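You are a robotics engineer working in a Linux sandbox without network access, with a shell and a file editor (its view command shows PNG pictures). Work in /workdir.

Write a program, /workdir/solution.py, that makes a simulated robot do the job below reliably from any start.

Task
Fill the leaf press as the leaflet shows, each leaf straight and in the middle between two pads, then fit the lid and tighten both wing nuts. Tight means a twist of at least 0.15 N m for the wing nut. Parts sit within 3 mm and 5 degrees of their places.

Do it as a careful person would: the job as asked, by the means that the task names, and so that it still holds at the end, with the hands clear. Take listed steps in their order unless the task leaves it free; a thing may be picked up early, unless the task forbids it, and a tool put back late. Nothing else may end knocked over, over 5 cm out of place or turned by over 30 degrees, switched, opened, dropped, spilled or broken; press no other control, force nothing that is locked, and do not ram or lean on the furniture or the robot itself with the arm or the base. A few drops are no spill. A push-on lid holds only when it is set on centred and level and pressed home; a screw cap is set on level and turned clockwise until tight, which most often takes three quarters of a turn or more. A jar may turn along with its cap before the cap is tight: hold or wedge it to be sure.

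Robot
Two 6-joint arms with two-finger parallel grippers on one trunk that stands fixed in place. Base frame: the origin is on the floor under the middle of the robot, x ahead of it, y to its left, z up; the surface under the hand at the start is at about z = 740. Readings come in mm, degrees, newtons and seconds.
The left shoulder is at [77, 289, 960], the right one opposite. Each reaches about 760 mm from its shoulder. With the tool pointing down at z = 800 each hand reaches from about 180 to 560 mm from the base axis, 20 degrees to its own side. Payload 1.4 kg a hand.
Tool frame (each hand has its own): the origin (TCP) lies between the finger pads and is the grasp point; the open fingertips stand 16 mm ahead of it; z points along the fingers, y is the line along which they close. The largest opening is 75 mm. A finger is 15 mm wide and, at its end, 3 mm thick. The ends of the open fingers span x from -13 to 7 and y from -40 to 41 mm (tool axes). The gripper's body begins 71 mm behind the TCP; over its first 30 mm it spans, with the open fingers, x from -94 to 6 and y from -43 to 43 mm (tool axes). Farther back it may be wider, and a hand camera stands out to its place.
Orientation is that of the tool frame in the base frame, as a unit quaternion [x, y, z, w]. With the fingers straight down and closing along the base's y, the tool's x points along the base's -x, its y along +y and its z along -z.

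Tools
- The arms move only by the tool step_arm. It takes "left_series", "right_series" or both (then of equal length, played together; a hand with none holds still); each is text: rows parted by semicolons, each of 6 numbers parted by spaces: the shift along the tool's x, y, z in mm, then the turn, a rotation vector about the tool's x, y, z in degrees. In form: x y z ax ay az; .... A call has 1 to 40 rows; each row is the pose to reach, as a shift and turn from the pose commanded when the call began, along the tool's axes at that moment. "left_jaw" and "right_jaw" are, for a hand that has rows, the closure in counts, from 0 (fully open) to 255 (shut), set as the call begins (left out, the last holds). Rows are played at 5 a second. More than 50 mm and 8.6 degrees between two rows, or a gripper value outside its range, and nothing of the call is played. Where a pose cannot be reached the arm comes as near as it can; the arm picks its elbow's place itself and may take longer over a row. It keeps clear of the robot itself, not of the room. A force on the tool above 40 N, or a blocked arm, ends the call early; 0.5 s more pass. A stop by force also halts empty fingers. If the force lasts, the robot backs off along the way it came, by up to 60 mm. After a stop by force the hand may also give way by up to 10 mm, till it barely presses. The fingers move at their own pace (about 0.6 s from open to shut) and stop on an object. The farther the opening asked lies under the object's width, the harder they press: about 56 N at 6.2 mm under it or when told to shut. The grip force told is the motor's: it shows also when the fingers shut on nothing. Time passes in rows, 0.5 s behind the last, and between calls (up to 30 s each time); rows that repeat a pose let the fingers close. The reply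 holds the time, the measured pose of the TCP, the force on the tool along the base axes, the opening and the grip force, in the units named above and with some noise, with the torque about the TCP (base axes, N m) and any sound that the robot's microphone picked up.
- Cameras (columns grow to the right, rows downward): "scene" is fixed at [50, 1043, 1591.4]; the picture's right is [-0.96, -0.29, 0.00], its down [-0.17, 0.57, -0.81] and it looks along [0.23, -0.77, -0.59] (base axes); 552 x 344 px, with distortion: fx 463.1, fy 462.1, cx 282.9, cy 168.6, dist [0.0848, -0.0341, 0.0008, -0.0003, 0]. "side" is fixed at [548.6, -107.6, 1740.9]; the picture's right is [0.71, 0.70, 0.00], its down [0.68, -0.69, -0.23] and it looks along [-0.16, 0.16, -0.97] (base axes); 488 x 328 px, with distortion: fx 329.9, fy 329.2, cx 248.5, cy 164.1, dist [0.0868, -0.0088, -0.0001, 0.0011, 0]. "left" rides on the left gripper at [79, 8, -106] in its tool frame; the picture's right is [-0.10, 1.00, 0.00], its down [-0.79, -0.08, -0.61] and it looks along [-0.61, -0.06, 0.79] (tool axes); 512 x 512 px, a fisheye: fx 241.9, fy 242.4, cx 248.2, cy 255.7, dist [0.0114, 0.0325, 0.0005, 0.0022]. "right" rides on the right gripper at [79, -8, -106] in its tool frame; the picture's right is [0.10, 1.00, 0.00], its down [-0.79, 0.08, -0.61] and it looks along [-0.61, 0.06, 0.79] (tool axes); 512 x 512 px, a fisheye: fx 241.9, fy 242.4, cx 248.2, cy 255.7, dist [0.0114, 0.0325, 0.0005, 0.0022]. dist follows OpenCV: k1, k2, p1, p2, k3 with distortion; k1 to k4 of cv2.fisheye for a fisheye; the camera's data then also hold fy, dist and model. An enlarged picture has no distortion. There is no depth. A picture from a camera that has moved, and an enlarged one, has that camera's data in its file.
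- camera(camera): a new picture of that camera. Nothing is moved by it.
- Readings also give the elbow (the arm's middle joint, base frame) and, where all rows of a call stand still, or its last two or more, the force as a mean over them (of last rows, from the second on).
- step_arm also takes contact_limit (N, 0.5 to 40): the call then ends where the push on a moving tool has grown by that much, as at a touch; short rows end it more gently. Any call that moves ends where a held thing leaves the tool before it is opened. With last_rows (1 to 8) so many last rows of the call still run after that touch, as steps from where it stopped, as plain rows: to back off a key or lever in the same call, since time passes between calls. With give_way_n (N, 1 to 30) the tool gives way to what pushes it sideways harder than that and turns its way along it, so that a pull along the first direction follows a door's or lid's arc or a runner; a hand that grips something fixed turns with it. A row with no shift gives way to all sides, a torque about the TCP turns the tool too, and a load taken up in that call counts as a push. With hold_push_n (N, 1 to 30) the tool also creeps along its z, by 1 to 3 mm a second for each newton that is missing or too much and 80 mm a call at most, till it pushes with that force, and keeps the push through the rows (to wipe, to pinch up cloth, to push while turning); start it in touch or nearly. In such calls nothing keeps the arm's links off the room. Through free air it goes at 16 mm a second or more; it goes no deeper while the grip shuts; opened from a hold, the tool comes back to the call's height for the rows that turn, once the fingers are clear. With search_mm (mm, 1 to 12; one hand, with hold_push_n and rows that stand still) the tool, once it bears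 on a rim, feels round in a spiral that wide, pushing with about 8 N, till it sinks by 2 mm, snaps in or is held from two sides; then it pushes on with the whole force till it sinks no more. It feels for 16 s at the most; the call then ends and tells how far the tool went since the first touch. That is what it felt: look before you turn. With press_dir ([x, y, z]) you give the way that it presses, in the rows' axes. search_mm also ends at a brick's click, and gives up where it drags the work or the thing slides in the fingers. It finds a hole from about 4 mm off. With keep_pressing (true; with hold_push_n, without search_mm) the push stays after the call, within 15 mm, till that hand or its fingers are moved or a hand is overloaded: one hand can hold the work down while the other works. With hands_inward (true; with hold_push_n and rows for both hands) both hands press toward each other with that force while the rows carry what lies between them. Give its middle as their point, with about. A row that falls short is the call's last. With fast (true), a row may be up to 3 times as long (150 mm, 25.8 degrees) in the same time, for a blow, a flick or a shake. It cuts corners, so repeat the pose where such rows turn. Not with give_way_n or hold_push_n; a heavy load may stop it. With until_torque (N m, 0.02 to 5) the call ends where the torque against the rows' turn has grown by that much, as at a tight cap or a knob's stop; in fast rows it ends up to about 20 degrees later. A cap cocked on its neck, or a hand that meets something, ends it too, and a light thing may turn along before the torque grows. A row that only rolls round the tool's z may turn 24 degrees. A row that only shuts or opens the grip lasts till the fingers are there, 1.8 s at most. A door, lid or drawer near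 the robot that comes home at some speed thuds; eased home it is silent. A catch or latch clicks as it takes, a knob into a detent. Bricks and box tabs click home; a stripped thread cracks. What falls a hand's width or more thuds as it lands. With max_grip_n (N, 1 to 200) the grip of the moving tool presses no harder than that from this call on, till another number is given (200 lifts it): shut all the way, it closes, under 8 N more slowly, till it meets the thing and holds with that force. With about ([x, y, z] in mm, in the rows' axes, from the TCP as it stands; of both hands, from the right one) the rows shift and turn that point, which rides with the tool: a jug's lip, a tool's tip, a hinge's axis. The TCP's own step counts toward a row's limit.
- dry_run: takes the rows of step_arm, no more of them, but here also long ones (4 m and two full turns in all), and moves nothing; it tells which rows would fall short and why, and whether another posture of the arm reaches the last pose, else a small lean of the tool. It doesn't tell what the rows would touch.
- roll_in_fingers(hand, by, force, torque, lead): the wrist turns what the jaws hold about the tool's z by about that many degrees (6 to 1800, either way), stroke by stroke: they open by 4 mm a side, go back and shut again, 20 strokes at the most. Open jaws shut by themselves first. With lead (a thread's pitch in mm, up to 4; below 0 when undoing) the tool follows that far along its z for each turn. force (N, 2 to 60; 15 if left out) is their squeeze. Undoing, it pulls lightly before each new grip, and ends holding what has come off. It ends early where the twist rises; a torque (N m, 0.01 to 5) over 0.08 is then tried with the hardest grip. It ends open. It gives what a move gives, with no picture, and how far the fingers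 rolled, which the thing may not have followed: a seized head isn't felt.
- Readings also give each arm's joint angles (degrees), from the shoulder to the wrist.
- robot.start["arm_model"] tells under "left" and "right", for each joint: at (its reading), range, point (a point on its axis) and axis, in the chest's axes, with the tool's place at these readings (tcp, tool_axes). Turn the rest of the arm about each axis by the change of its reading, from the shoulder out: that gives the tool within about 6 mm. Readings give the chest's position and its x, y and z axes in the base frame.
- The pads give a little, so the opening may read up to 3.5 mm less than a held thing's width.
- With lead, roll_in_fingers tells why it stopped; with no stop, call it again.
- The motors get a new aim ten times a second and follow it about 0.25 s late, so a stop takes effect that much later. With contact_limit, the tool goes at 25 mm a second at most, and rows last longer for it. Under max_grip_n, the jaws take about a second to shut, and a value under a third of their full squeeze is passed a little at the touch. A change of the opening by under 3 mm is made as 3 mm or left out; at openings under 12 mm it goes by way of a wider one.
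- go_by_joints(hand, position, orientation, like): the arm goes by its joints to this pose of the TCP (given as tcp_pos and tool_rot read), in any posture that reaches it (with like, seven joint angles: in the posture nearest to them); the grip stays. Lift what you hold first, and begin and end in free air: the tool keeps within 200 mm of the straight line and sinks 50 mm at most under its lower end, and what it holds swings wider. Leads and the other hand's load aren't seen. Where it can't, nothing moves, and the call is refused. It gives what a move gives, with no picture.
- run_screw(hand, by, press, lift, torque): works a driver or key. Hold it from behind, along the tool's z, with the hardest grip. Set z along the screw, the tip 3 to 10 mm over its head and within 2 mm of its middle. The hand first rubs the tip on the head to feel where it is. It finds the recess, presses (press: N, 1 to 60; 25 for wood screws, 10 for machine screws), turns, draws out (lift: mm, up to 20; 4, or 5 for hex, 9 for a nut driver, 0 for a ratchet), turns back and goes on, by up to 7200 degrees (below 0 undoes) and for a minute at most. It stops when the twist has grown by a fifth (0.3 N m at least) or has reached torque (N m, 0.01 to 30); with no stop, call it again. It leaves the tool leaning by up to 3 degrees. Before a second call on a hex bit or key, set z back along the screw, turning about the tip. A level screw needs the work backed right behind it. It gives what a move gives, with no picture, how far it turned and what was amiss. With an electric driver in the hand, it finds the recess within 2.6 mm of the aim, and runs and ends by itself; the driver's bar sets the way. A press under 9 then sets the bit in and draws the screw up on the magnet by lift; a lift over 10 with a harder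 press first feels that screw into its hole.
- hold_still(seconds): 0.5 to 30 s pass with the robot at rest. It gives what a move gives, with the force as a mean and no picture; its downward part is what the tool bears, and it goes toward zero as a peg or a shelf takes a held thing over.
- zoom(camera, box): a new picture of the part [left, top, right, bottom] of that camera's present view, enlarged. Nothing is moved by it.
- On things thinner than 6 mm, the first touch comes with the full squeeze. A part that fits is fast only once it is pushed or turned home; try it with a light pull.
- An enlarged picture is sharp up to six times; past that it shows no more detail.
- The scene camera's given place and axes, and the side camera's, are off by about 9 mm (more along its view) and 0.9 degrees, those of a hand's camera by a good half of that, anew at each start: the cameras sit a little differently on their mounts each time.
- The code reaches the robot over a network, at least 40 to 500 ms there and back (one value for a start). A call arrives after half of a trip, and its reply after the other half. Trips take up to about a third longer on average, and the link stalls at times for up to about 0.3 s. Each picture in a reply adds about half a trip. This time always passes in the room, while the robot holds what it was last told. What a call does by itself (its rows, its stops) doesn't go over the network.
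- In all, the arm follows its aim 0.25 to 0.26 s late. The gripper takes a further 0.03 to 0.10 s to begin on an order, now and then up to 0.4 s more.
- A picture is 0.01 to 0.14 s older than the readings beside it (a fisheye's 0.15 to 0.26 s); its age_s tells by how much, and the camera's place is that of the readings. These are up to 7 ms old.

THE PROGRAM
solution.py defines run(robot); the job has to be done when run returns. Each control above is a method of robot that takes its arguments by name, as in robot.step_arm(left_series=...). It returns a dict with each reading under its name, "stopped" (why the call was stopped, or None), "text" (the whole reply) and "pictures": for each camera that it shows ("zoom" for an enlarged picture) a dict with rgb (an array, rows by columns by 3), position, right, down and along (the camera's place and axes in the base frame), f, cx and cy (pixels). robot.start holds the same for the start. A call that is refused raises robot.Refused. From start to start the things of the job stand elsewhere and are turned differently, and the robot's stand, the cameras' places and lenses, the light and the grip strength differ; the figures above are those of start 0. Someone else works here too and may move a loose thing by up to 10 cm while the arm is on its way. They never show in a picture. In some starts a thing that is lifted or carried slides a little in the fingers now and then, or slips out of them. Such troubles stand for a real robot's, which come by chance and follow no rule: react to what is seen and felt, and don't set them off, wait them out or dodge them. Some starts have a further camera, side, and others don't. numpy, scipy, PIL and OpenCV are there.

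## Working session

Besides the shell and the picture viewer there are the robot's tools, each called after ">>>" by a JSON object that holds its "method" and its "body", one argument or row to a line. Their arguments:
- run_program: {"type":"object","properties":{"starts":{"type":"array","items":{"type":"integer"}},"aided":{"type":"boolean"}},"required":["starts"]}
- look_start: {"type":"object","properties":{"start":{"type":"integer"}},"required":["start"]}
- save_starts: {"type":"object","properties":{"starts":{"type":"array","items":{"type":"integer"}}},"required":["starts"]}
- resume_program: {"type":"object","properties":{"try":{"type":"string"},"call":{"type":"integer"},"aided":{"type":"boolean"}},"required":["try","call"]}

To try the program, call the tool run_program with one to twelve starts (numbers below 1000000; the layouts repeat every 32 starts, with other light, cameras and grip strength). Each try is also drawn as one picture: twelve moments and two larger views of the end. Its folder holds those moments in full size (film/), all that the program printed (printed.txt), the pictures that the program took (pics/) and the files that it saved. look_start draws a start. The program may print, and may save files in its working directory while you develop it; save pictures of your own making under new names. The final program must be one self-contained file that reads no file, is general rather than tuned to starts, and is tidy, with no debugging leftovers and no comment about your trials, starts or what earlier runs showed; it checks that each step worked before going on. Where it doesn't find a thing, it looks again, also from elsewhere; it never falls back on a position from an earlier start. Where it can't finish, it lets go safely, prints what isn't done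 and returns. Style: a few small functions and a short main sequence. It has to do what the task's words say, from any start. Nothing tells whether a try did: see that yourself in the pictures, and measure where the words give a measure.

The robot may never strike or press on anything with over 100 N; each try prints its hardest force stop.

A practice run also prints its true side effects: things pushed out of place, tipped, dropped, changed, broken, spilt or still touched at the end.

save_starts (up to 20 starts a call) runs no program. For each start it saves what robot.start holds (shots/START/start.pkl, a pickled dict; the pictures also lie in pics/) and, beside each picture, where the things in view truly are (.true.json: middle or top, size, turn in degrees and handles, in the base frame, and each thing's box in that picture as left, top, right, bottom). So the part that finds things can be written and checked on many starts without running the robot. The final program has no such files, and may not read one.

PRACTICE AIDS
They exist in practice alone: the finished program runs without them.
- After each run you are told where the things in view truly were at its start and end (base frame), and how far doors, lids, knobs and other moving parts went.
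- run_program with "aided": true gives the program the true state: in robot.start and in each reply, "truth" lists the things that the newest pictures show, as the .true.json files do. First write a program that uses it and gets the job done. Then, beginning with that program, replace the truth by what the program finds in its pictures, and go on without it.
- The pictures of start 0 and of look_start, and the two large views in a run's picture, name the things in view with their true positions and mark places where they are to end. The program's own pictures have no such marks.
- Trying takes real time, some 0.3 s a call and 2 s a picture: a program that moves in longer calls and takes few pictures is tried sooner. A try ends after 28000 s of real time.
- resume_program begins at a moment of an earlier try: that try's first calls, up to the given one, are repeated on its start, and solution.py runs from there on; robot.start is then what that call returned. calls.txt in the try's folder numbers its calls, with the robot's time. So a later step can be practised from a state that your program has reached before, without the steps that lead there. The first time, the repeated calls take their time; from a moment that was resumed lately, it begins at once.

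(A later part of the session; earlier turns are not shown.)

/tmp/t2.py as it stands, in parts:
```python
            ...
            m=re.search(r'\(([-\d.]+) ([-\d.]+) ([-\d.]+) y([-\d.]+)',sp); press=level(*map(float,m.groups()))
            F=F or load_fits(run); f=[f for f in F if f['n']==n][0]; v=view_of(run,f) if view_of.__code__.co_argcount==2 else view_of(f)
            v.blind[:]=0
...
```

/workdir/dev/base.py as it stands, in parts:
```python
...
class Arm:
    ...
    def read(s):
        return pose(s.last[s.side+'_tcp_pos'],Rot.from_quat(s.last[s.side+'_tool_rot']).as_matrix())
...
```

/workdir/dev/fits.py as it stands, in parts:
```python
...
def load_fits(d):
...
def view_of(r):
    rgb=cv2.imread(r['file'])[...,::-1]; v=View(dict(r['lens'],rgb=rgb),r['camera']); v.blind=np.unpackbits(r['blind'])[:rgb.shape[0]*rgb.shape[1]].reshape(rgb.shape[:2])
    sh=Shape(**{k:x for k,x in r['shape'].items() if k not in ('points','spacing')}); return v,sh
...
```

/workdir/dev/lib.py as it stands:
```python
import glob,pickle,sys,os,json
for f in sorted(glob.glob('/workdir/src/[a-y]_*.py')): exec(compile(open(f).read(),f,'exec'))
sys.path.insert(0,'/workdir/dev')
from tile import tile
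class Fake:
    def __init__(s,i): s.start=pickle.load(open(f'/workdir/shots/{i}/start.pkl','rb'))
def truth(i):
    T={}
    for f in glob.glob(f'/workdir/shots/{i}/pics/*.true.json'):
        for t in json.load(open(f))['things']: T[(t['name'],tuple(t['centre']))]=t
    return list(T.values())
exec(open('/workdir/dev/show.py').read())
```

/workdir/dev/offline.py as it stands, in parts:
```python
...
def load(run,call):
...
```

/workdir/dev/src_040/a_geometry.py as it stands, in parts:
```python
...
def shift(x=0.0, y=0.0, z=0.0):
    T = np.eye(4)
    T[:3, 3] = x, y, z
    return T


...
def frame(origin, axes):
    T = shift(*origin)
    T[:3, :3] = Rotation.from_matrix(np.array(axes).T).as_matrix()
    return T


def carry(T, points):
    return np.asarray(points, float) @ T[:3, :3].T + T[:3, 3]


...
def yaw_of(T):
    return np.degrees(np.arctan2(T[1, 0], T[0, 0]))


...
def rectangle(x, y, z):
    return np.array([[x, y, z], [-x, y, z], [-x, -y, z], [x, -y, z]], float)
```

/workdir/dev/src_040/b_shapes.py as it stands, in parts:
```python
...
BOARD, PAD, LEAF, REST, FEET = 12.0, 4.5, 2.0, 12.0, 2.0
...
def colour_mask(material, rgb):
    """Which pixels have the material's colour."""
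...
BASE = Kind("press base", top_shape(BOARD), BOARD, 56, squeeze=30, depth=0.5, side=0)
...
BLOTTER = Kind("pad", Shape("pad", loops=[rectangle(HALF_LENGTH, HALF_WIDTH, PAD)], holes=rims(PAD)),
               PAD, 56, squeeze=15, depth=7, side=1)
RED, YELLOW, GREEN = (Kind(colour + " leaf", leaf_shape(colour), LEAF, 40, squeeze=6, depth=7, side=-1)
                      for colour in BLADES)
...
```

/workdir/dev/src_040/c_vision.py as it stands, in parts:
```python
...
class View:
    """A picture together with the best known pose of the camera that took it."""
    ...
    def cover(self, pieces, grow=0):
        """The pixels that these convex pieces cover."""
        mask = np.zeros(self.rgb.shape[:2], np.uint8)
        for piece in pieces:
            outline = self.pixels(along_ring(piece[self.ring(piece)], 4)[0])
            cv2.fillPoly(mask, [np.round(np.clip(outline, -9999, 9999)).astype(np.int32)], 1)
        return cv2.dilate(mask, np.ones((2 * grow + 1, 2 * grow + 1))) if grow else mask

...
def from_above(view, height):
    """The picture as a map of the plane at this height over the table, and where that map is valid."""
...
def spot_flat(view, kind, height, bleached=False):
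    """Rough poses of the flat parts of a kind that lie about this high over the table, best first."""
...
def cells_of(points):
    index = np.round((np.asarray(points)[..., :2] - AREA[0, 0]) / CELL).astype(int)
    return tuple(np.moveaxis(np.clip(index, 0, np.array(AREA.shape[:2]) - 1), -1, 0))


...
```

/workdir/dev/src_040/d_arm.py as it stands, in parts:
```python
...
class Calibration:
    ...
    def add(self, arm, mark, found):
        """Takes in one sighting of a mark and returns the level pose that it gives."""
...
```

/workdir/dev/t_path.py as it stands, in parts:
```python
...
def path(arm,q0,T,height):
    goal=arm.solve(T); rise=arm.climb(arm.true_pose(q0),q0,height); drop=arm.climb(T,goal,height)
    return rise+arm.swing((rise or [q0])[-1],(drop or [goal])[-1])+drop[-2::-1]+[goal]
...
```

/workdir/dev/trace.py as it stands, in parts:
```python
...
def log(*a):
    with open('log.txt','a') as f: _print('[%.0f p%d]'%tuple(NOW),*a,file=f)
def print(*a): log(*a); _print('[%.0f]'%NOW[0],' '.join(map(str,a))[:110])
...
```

```bash
cd /workdir; sed -i 's/F=F or load_fits(run);/F=F or load_fits(d)[0];/; s/v=view_of(run,f) if .*$/v=view_of(f)[0]/' /tmp/t2.py; python /tmp/t2.py
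```

```text
040_start100 134  [-0.  -1.8 -0. ] | [ 0.  -1.9] 0.16 [-1.  -1.5] 0.38 [-3.4 -5. ] 0.34 0.6s bolts 0.57 tip1.00 off[0.3 0.6 0.9 0.3]
040_start100 144  [-0.7 -0.   0. ] | [-0.7 -0. ] 0.05 [ 3.8 -1.9] 0.20 [ 1.4 -3.9] 0.21 0.6s bolts 0.00 tip0.00 off[-0.7  0.2  1.  -0. ]
040_start101 144  [0.6 0.6 0. ] | [0.5 0.6] 0.15 [-0.6 -3.5] 0.37 [ 0.7 -1. ] 0.40 0.6s bolts 0.98 tip0.97 off[-0.2  1.1  1.8 -0.2]
040_start101 157  [0.5 0.4 0. ] | [0.5 0.4] 0.06 [-0.7 -3.4] 0.41 [-1.2  0.6] 0.43 0.7s bolts 0.53 tip1.00 off[-1.2  0.8  0.1  0.1]
040_start102 136  [0.5 0.9 0. ] | [0.5 0.9] 0.12 [-2.7 -2.5] 0.23 [-0.9 -3.4] 0.34 0.6s bolts 0.62 tip1.00 off[-0.1  0.9  3.  -0.4]
040_start102 148  [-0.2  1.2  0. ] | [-0.1  1.2] 0.10 [-1.7  1.5] 0.46 [-4.1 -1.5] 0.44 0.6s bolts 0.00 tip0.00 off[-0.6  1.3  1.1 -0. ]
040_start103 161  [0.9 1.  0. ] | [1.  1.1] 0.16 [-1.9 -2.7] 0.38 [-2.7 -1.9] 0.40 0.7s bolts 0.95 tip1.00 off[ 2.2  0.9  3.1 -0.2]
040_start103 172  [0.8 0.5 0. ] | [0.8 0.5] 0.05 [-0.8  0.8] 0.43 [-2.9  1.2] 0.46 0.8s bolts 0.33 tip0.80 off[-0.9  0.9  2.4  0.1]
040_start104 144  [0. 0. 0.] | [ 5.2 -0.4] 0.13 [ 4.6 -0.3] 0.33 [ 2.5 -4.7] 0.36 0.8s bolts 0.95 tip1.00 off[ 1.5 -2.   2.  -2.1]
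040_start104 146  [0. 0. 0.] | [ 5.2 -1. ] 0.02 [ 1.9 -5. ] 0.34 [-1.7 -1.9] 0.39 0.7s bolts 0.83 tip0.83 off[ 1.1 -2.3  1.6 -2. ]
040_start104 160  [ 1.1  0.8 -0. ] | [1.1 0.8] 0.07 [-1.8 -3.5] 0.36 [-5.3  0.6] 0.36 0.7s bolts 0.72 tip0.78 off[ 2.4  0.5  3.1 -0.4]
040_start104 173  [-0.9  0.7 -0. ] | [-0.9  0.7] 0.11 [ 2.6 -2.4] 0.26 [-0.8 -3.3] 0.36 0.6s bolts 0.00 tip0.00 off[-0.4  0.   3.1 -0. ]
040_start105 154  [0.5 0.2 0. ] | [0.4 0.3] 0.04 [-0.4 -4.5] 0.40 [-2.4 -4. ] 0.43 0.6s bolts 0.00 tip0.00 off[0.2 0.1 0.2 0. ]
040_start105 178  [ 0.6  0.5 -0. ] | [0.7 0.5] 0.14 [-3.8 -2.2] 0.41 [-3.4 -1. ] 0.48 0.6s bolts 0.00 tip0.00 off[-1.1  0.8  1.8 -0. ]
040_start57 147  [-1.5  1.1  0. ] | [-1.5  1.1] 0.07 [ 2.3 -2. ] 0.28 [-0.3 -2.7] 0.29 0.6s bolts 0.00 tip0.00 off[-0.2  0.3  3.6 -0. ]
040_start57 160  [-0.3 -1.9  0. ] | [-0.2 -1.9] 0.03 [-4. -5.] 0.40 [ 0.1 -3.4] 0.46 0.6s bolts 0.00 tip0.00 off[-0.2  2.1  1.1 -0. ]
040_start60 170  [0.4 0.8 0. ] | [0.5 0.7] 0.14 [-2.4 -3.3] 0.33 [-2.3 -2. ] 0.34 0.6s bolts 0.65 tip0.95 off[ 0.   0.6  1.6 -0.4]
040_start60 189  [0.9 0.5 0. ] | [1.  0.5] 0.08 [-3.3 -2.5] 0.36 [ 0.1 -3.3] 0.41 0.6s bolts 0.00 tip0.00 off[-0.4  0.1  0.7 -0. ]
040_start62 127  [-0.6  0.6  0. ] | [-0.6  0.6] 0.08 [ 4.1 -1.7] 0.29 [ 1.5 -4.2] 0.32 0.7s bolts 0.90 tip0.83 off[-0.8 -0.7  2.9  0.3]
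040_start63 147  [0.5 0.4 0. ] | [0.5 0.4] 0.08 [-1.5 -4. ] 0.25 [-1.1 -4.8] 0.32 0.8s bolts 0.40 tip1.00 off[ 0.2  0.7 -0.3  0.1]
040_start63 177  [1. 1. 0.] | [1. 1.] 0.13 [-4.2 -1. ] 0.37 [-0.1 -2.7] 0.42 0.8s bolts 0.00 tip0.00 off[-0.3  0.4  1.  -0. ]
040_start66 128  [0.4 0.4 0. ] | [0.5 0.4] 0.06 [-0.6  0.9] 0.40 [ 0.1 -1.3] 0.42 0.8s bolts 0.78 tip0.83 off[ 0.4  0.5  0.9 -0.1]
040_start66 145  [-0.5  1.   0. ] | [-0.5  1. ] 0.12 [ 3.7 -2.2] 0.24 [ 0.2 -3.5] 0.29 0.7s bolts 0.00 tip0.00 off[ 0.3 -0.1  1.9 -0. ]
```

```bash
cd /workdir; python dev/fits.py 040_start81 115 116 117 118 119 120 126 127
```

```text
(no output)
```

View /workdir/view/t.png

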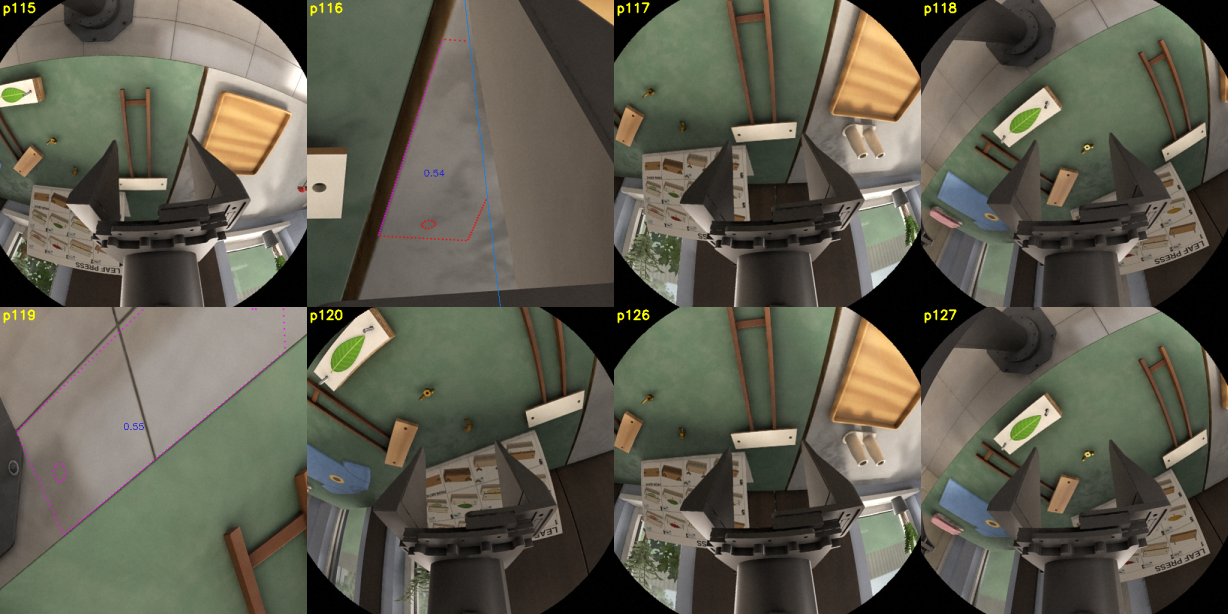

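```bash
cd /workdir; cat > /tmp/t3.py <<'E'
import sys,re
sys.argv=['x']; __name__='m'; exec(open('/workdir/dev/fits.py').read())
d='/workdir/runs/040_start81'; F,pics=load_fits(d)
def wide(n):
    f=pics[n-1]; j=json.load(open(f[:-4]+'.json')); j=j.get('camera',j) if isinstance(j.get('camera'),dict) else j
    rgb=cv2.imread(f)[...,::-1]
    return View(dict(j,rgb=rgb),frame(j['position'],[j[k] for k in ('right','down','along')]))
ims=[]
for n in (115,117,120):
    v=wide(n); rgb,valid=from_above(v,12.5)
    own=colour_mask('pad',rgb); tb=colour_mask('table',rgb)
    print(n,[(T[:2,3].round(),yaw_of(T)) for T in spot_flat(v,BLOTTER,8)])
    for p in ((665,365),(675,365),(685,365)): print(rgb[cells_of(np.array(p))])
    a=(rgb*valid[...,None]).astype(np.uint8)[::-1,::-1,::-1]; m=(np.dstack([own,tb,own])*valid[...,None]*255).astype(np.uint8)[::-1,::-1]
    ims.append(np.hstack([a,m]))
cv2.imwrite('/workdir/view/t.png',np.vstack(ims))
E
python /tmp/t3.py
```

```text
115 [(array([634., 486.]), np.float64(0.0))]
[225.9206  209.021   185.63947]
[221.20651 205.65167 181.61877]
[184.61345 172.84529 152.35458]
117 []
[223.82068 207.85153 181.43076]
[219.34464 202.15527 177.73302]
[212.02792 195.5784  170.4179 ]
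120 [(array([376.,  28.]), np.float64(90.0))]
[217.2182  202.70064 180.79073]
[213.7401  199.06577 176.21692]
[210.01427 195.3276  172.51303]
```

View /workdir/view/t.png

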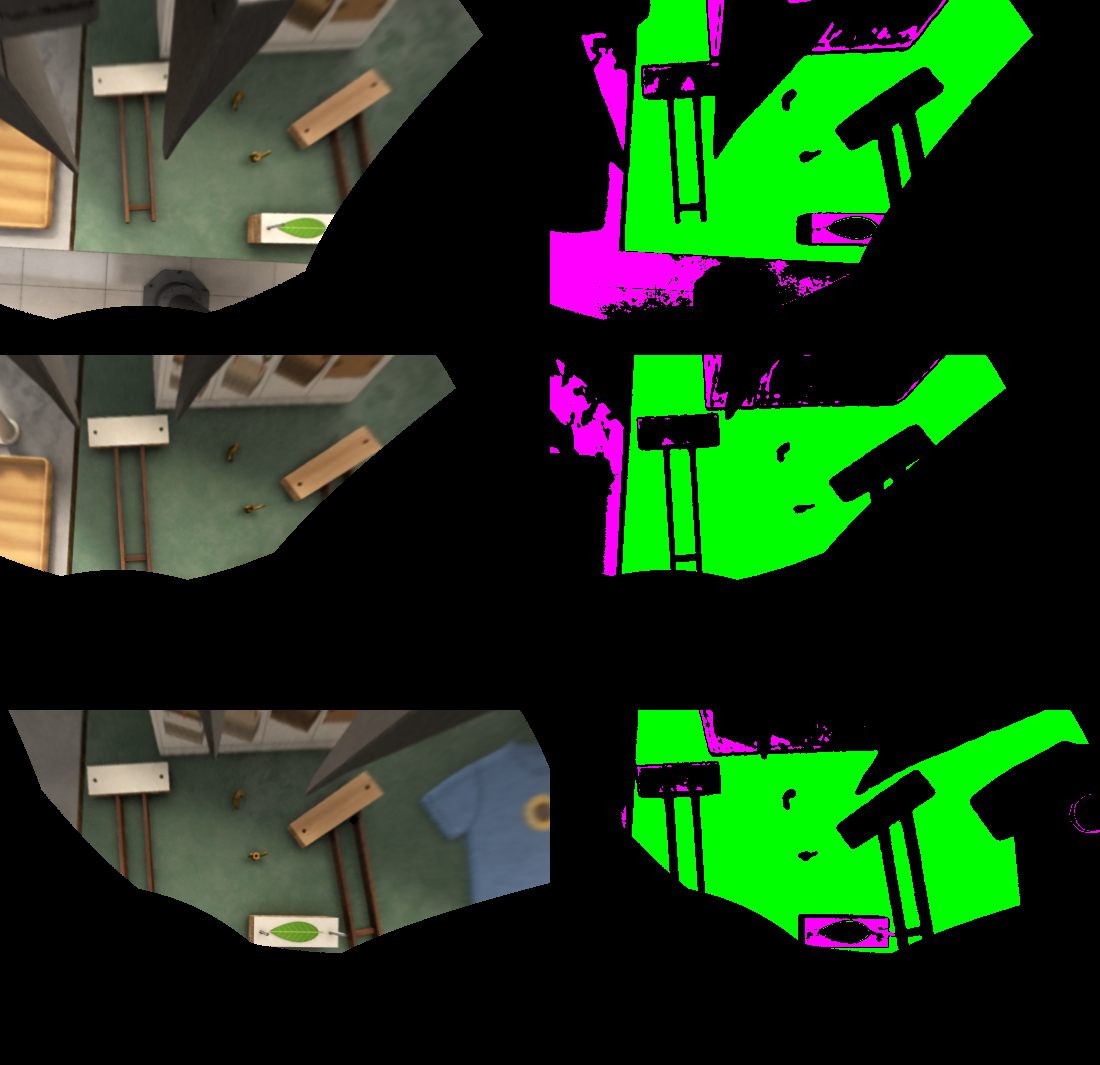

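```bash
cd /workdir; cat > /tmp/t4.py <<'E'
import sys,re
sys.argv=['x']; __name__='m'; exec(open('/workdir/dev/fits.py').read())
ds=[d for d in sorted(glob.glob('/workdir/runs/03[4-9]_*')+glob.glob('/workdir/runs/040_*')) if os.path.exists(d+'/fits.pkl') and os.path.exists(d+'/pics')]
for d in ds:
    try: F,pics=load_fits(d)
    except Exception as e: print(d,e); continue
    out={}
    seen=set()
    for f in F:
        m=f['shape']['material']
        if m in('pad','wood') and len(f['shape']['holes']) and f['score']>0.9 and f['file'] and (f['n'],m) not in seen and len(out.get(m,[]))<14:
            seen.add((f['n'],m))
            v,sh=view_of(f)
            px=v.rgb[v.cover([carry(f['pose'],rectangle(55,20,PAD if m=='pad' else BOARD))])>v.blind]
            if len(px)<100: continue
            r,g,b=np.median(px,0); V=max(r,g,b)
            out.setdefault(m,[]).append(((r-g)/V,(g-b)/V,(r-b)/V,V))
    s=os.path.basename(d)
    for m in ('pad','wood'):
        if m in out:
            a=np.array(out[m]); s+=' | %s red %.2f..%.2f yel %.2f..%.2f sum %.2f..%.2f V %.0f..%.0f'%(m,*np.c_[a.min(0),a.max(0)].ravel())
    print(s,flush=True)
E
timeout 500 python /tmp/t4.py
```

```text
036_start29
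036_start35
036_start44
036_start45
037_start19 | pad red 0.03..0.03 yel 0.04..0.04 sum 0.07..0.07 V 219..219
037_start21 | pad red 0.02..0.02 yel 0.04..0.04 sum 0.06..0.06 V 255..255
037_start4
037_start9 | pad red 0.01..0.01 yel 0.02..0.02 sum 0.03..0.03 V 211..211
038_start14 | pad red -0.08..-0.07 yel -0.02..-0.01 sum -0.09..-0.07 V 199..250 | wood red 0.07..0.18 yel 0.14..0.19 sum 0.22..0.36 V 158..255
038_start15 | pad red 0.02..0.04 yel 0.04..0.05 sum 0.06..0.09 V 181..253 | wood red 0.20..0.26 yel 0.21..0.26 sum 0.41..0.51 V 177..224
038_start16 | pad red -0.01..0.03 yel 0.00..0.06 sum -0.00..0.08 V 228..254 | wood red -0.00..0.17 yel 0.04..0.23 sum 0.04..0.40 V 149..255
038_start19 | pad red 0.03..0.04 yel 0.04..0.06 sum 0.07..0.10 V 201..237 | wood red 0.05..0.14 yel 0.14..0.21 sum 0.18..0.35 V 173..220
038_start21 | pad red -0.00..0.03 yel -0.00..0.05 sum -0.00..0.08 V 226..255 | wood red 0.15..0.20 yel 0.20..0.23 sum 0.35..0.41 V 201..237
038_start4 | pad red 0.03..0.04 yel 0.04..0.06 sum 0.07..0.10 V 199..251 | wood red 0.14..0.20 yel 0.17..0.25 sum 0.31..0.45 V 144..218
038_start7 | pad red 0.00..0.04 yel 0.03..0.06 sum 0.03..0.10 V 196..255 | wood red 0.07..0.26 yel 0.15..0.25 sum 0.26..0.51 V 185..255
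038_start9 | pad red 0.01..0.03 yel 0.02..0.05 sum 0.03..0.07 V 178..212 | wood red 0.13..0.18 yel 0.15..0.24 sum 0.33..0.41 V 162..226
039_start54 | pad red -0.00..0.06 yel 0.02..0.07 sum 0.02..0.13 V 237..255 | wood red 0.20..0.27 yel 0.18..0.26 sum 0.42..0.51 V 122..209
039_start55 | pad red 0.00..0.09 yel 0.00..0.14 sum 0.00..0.23 V 184..254 | wood red -0.00..0.26 yel 0.12..0.26 sum 0.12..0.52 V 182..255
039_start56 | pad red 0.03..0.06 yel 0.07..0.10 sum 0.11..0.16 V 193..245 | wood red 0.17..0.24 yel 0.20..0.28 sum 0.38..0.50 V 116..241
039_start57 | pad red -0.00..0.05 yel -0.00..0.16 sum -0.00..0.21 V 204..255 | wood red 0.14..0.25 yel 0.16..0.27 sum 0.29..0.51 V 174..255
039_start58 | pad red -0.02..0.01 yel 0.01..0.06 sum -0.01..0.07 V 193..255 | wood red 0.02..0.19 yel 0.13..0.21 sum 0.15..0.38 V 134..246
039_start59 | pad red 0.00..0.03 yel 0.01..0.08 sum 0.01..0.10 V 212..255 | wood red 0.14..0.21 yel 0.19..0.26 sum 0.33..0.46 V 205..245
039_start60 | pad red -0.03..-0.02 yel -0.01..0.01 sum -0.04..-0.00 V 180..209 | wood red 0.17..0.17 yel 0.15..0.15 sum 0.32..0.32 V 185..185
039_start62 | pad red 0.00..0.01 yel 0.06..0.09 sum 0.07..0.10 V 198..254 | wood red 0.03..0.21 yel 0.15..0.28 sum 0.25..0.48 V 216..254
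039_start63 | pad red -0.00..0.05 yel 0.01..0.09 sum 0.01..0.14 V 188..254 | wood red 0.18..0.18 yel 0.22..0.22 sum 0.40..0.40 V 210..210
039_start66 | pad red 0.02..0.06 yel 0.02..0.04 sum 0.04..0.10 V 197..254 | wood red 0.13..0.22 yel 0.12..0.22 sum 0.25..0.43 V 182..234
039_start81
039_start83 | pad red 0.00..0.06 yel 0.00..0.05 sum 0.00..0.11 V 210..254 | wood red 0.06..0.11 yel 0.11..0.20 sum 0.19..0.31 V 211..249
040_start100 | pad red 0.03..0.05 yel 0.05..0.06 sum 0.08..0.10 V 205..242 | wood red 0.05..0.18 yel 0.08..0.23 sum 0.13..0.41 V 209..254
040_start101 | pad red 0.00..0.01 yel -0.00..0.06 sum 0.00..0.07 V 213..255 | wood red 0.09..0.22 yel 0.08..0.24 sum 0.17..0.43 V 171..245
040_start102 | pad red 0.07..0.08 yel 0.06..0.09 sum 0.13..0.17 V 210..248 | wood red 0.11..0.20 yel 0.14..0.24 sum 0.28..0.39 V 141..244
040_start103 | pad red -0.00..0.05 yel 0.00..0.05 sum 0.00..0.09 V 197..255 | wood red 0.04..0.25 yel 0.15..0.25 sum 0.24..0.45 V 123..254
040_start104 | pad red -0.00..0.14 yel 0.03..0.10 sum 0.03..0.23 V 228..255 | wood red 0.09..0.30 yel 0.11..0.26 sum 0.25..0.52 V 162..255
040_start105 | pad red 0.05..0.08 yel 0.02..0.06 sum 0.07..0.14 V 131..254 | wood red 0.18..0.27 yel 0.20..0.26 sum 0.41..0.48 V 119..244
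040_start57 | pad red 0.00..0.05 yel 0.00..0.16 sum 0.00..0.21 V 200..255 | wood red 0.14..0.25 yel 0.16..0.26 sum 0.30..0.49 V 187..245
040_start60 | pad red -0.04..-0.01 yel -0.03..0.01 sum -0.07..0.01 V 164..232 | wood red 0.17..0.22 yel 0.15..0.19 sum 0.33..0.40 V 112..185
040_start62 | pad red -0.00..0.01 yel 0.06..0.09 sum 0.06..0.10 V 200..251 | wood red 0.05..0.22 yel 0.16..0.28 sum 0.22..0.48 V 217..254
040_start63 | pad red -0.00..0.05 yel 0.04..0.09 sum 0.04..0.14 V 191..254 | wood red 0.05..0.18 yel 0.06..0.24 sum 0.11..0.40 V 203..250
040_start66 | pad red 0.00..0.06 yel 0.00..0.04 sum 0.00..0.09 V 201..254 | wood red 0.13..0.23 yel 0.12..0.22 sum 0.25..0.43 V 183..248
040_start81 | pad red 0.00..0.07 yel 0.09..0.11 sum 0.09..0.18 V 195..255 | wood red 0.29..0.29 yel 0.23..0.23 sum 0.52..0.52 V 201..201
```

```bash
cd /workdir; cat > /tmp/t5.py <<'E'
import sys,re
sys.argv=['x']; __name__='m'; exec(open('/workdir/dev/fits.py').read())
ds=[d for d in sorted(glob.glob('/workdir/runs/039_*')+glob.glob('/workdir/runs/040_*')) if os.path.exists(d+'/fits.pkl')]
for d in ds:
    F,pics=load_fits(d); L=open(d+'/log.txt').read().split('\n'); s=os.path.basename(d); k=0
    for i,l in enumerate(L):
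        if 'DONE add_layer pad' in l or 'DONE put_layer pad' in l or ('DONE' in l and ' pad ' in l):
            n=int(re.search(r' p(\d+)\]',l)[1]); fs=[f for f in F if f['n']==n and f['shape']['material']=='pad' and len(f['shape']['loops'])]
            if not fs: k+=1; continue
            f=max(fs,key=lambda f:f['score']); v,sh=view_of(f); T=f['pose']@shift(z=sh.loops[0][0,2])
            rgb=v.rgb[v.cover([carry(T,0.6*RED.corners)])>v.blind]
            kind=[BASE,RED,YELLOW,GREEN][k]; k+=1
            if kind is BASE: s+=' b/r %.2f'%np.percentile(rgb[:,2]/rgb[:,0],40)
            s+=' %.2f'%(colour_mask('yellow',rgb).mean())
    print(s,flush=True)
E
timeout 500 python /tmp/t5.py
```

```text
039_start54 b/r 0.97 0.00 0.00 0.00 0.00
039_start55 b/r 1.00 0.00 0.00 0.00 0.00
039_start56 b/r 0.87 0.00 0.00 0.00 0.00
039_start57 b/r 0.82 0.00 0.00 0.00 0.00
039_start58 b/r 1.02 0.00 0.00 0.00 0.00
039_start59 b/r 1.00 0.00 0.00 0.00 0.00
039_start60 b/r 1.01 0.00
039_start62 b/r 0.91 0.00 0.00 0.00 0.00
039_start63
039_start66 b/r 0.93 0.00 0.00 0.00 0.00
039_start81
039_start83 b/r 0.91 0.00 0.00 0.00 0.00
040_start100 b/r 0.91 0.00 0.00 0.00 0.00
040_start101 b/r 0.94 0.00 0.00 0.00 0.00
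040_start102 b/r 0.85 0.00 0.00 0.00 0.00
040_start103 b/r 1.00 0.00 0.00 0.00 0.00
040_start104 b/r 0.83 0.00 0.00 0.00 0.00
040_start105 b/r 0.92 0.00 0.00 0.00 0.00
040_start57 b/r 0.83 0.00 0.00 0.00 0.00
040_start60 b/r 1.01 0.00 0.00 0.00 0.00
040_start62 b/r 0.92 0.00 0.00 0.00 0.00
040_start63 b/r 0.91 0.00 0.00 0.00 0.00
040_start66 b/r 0.97 0.00 0.00 0.00 0.00
040_start81 b/r 0.84 0.00 0.00 0.00
```

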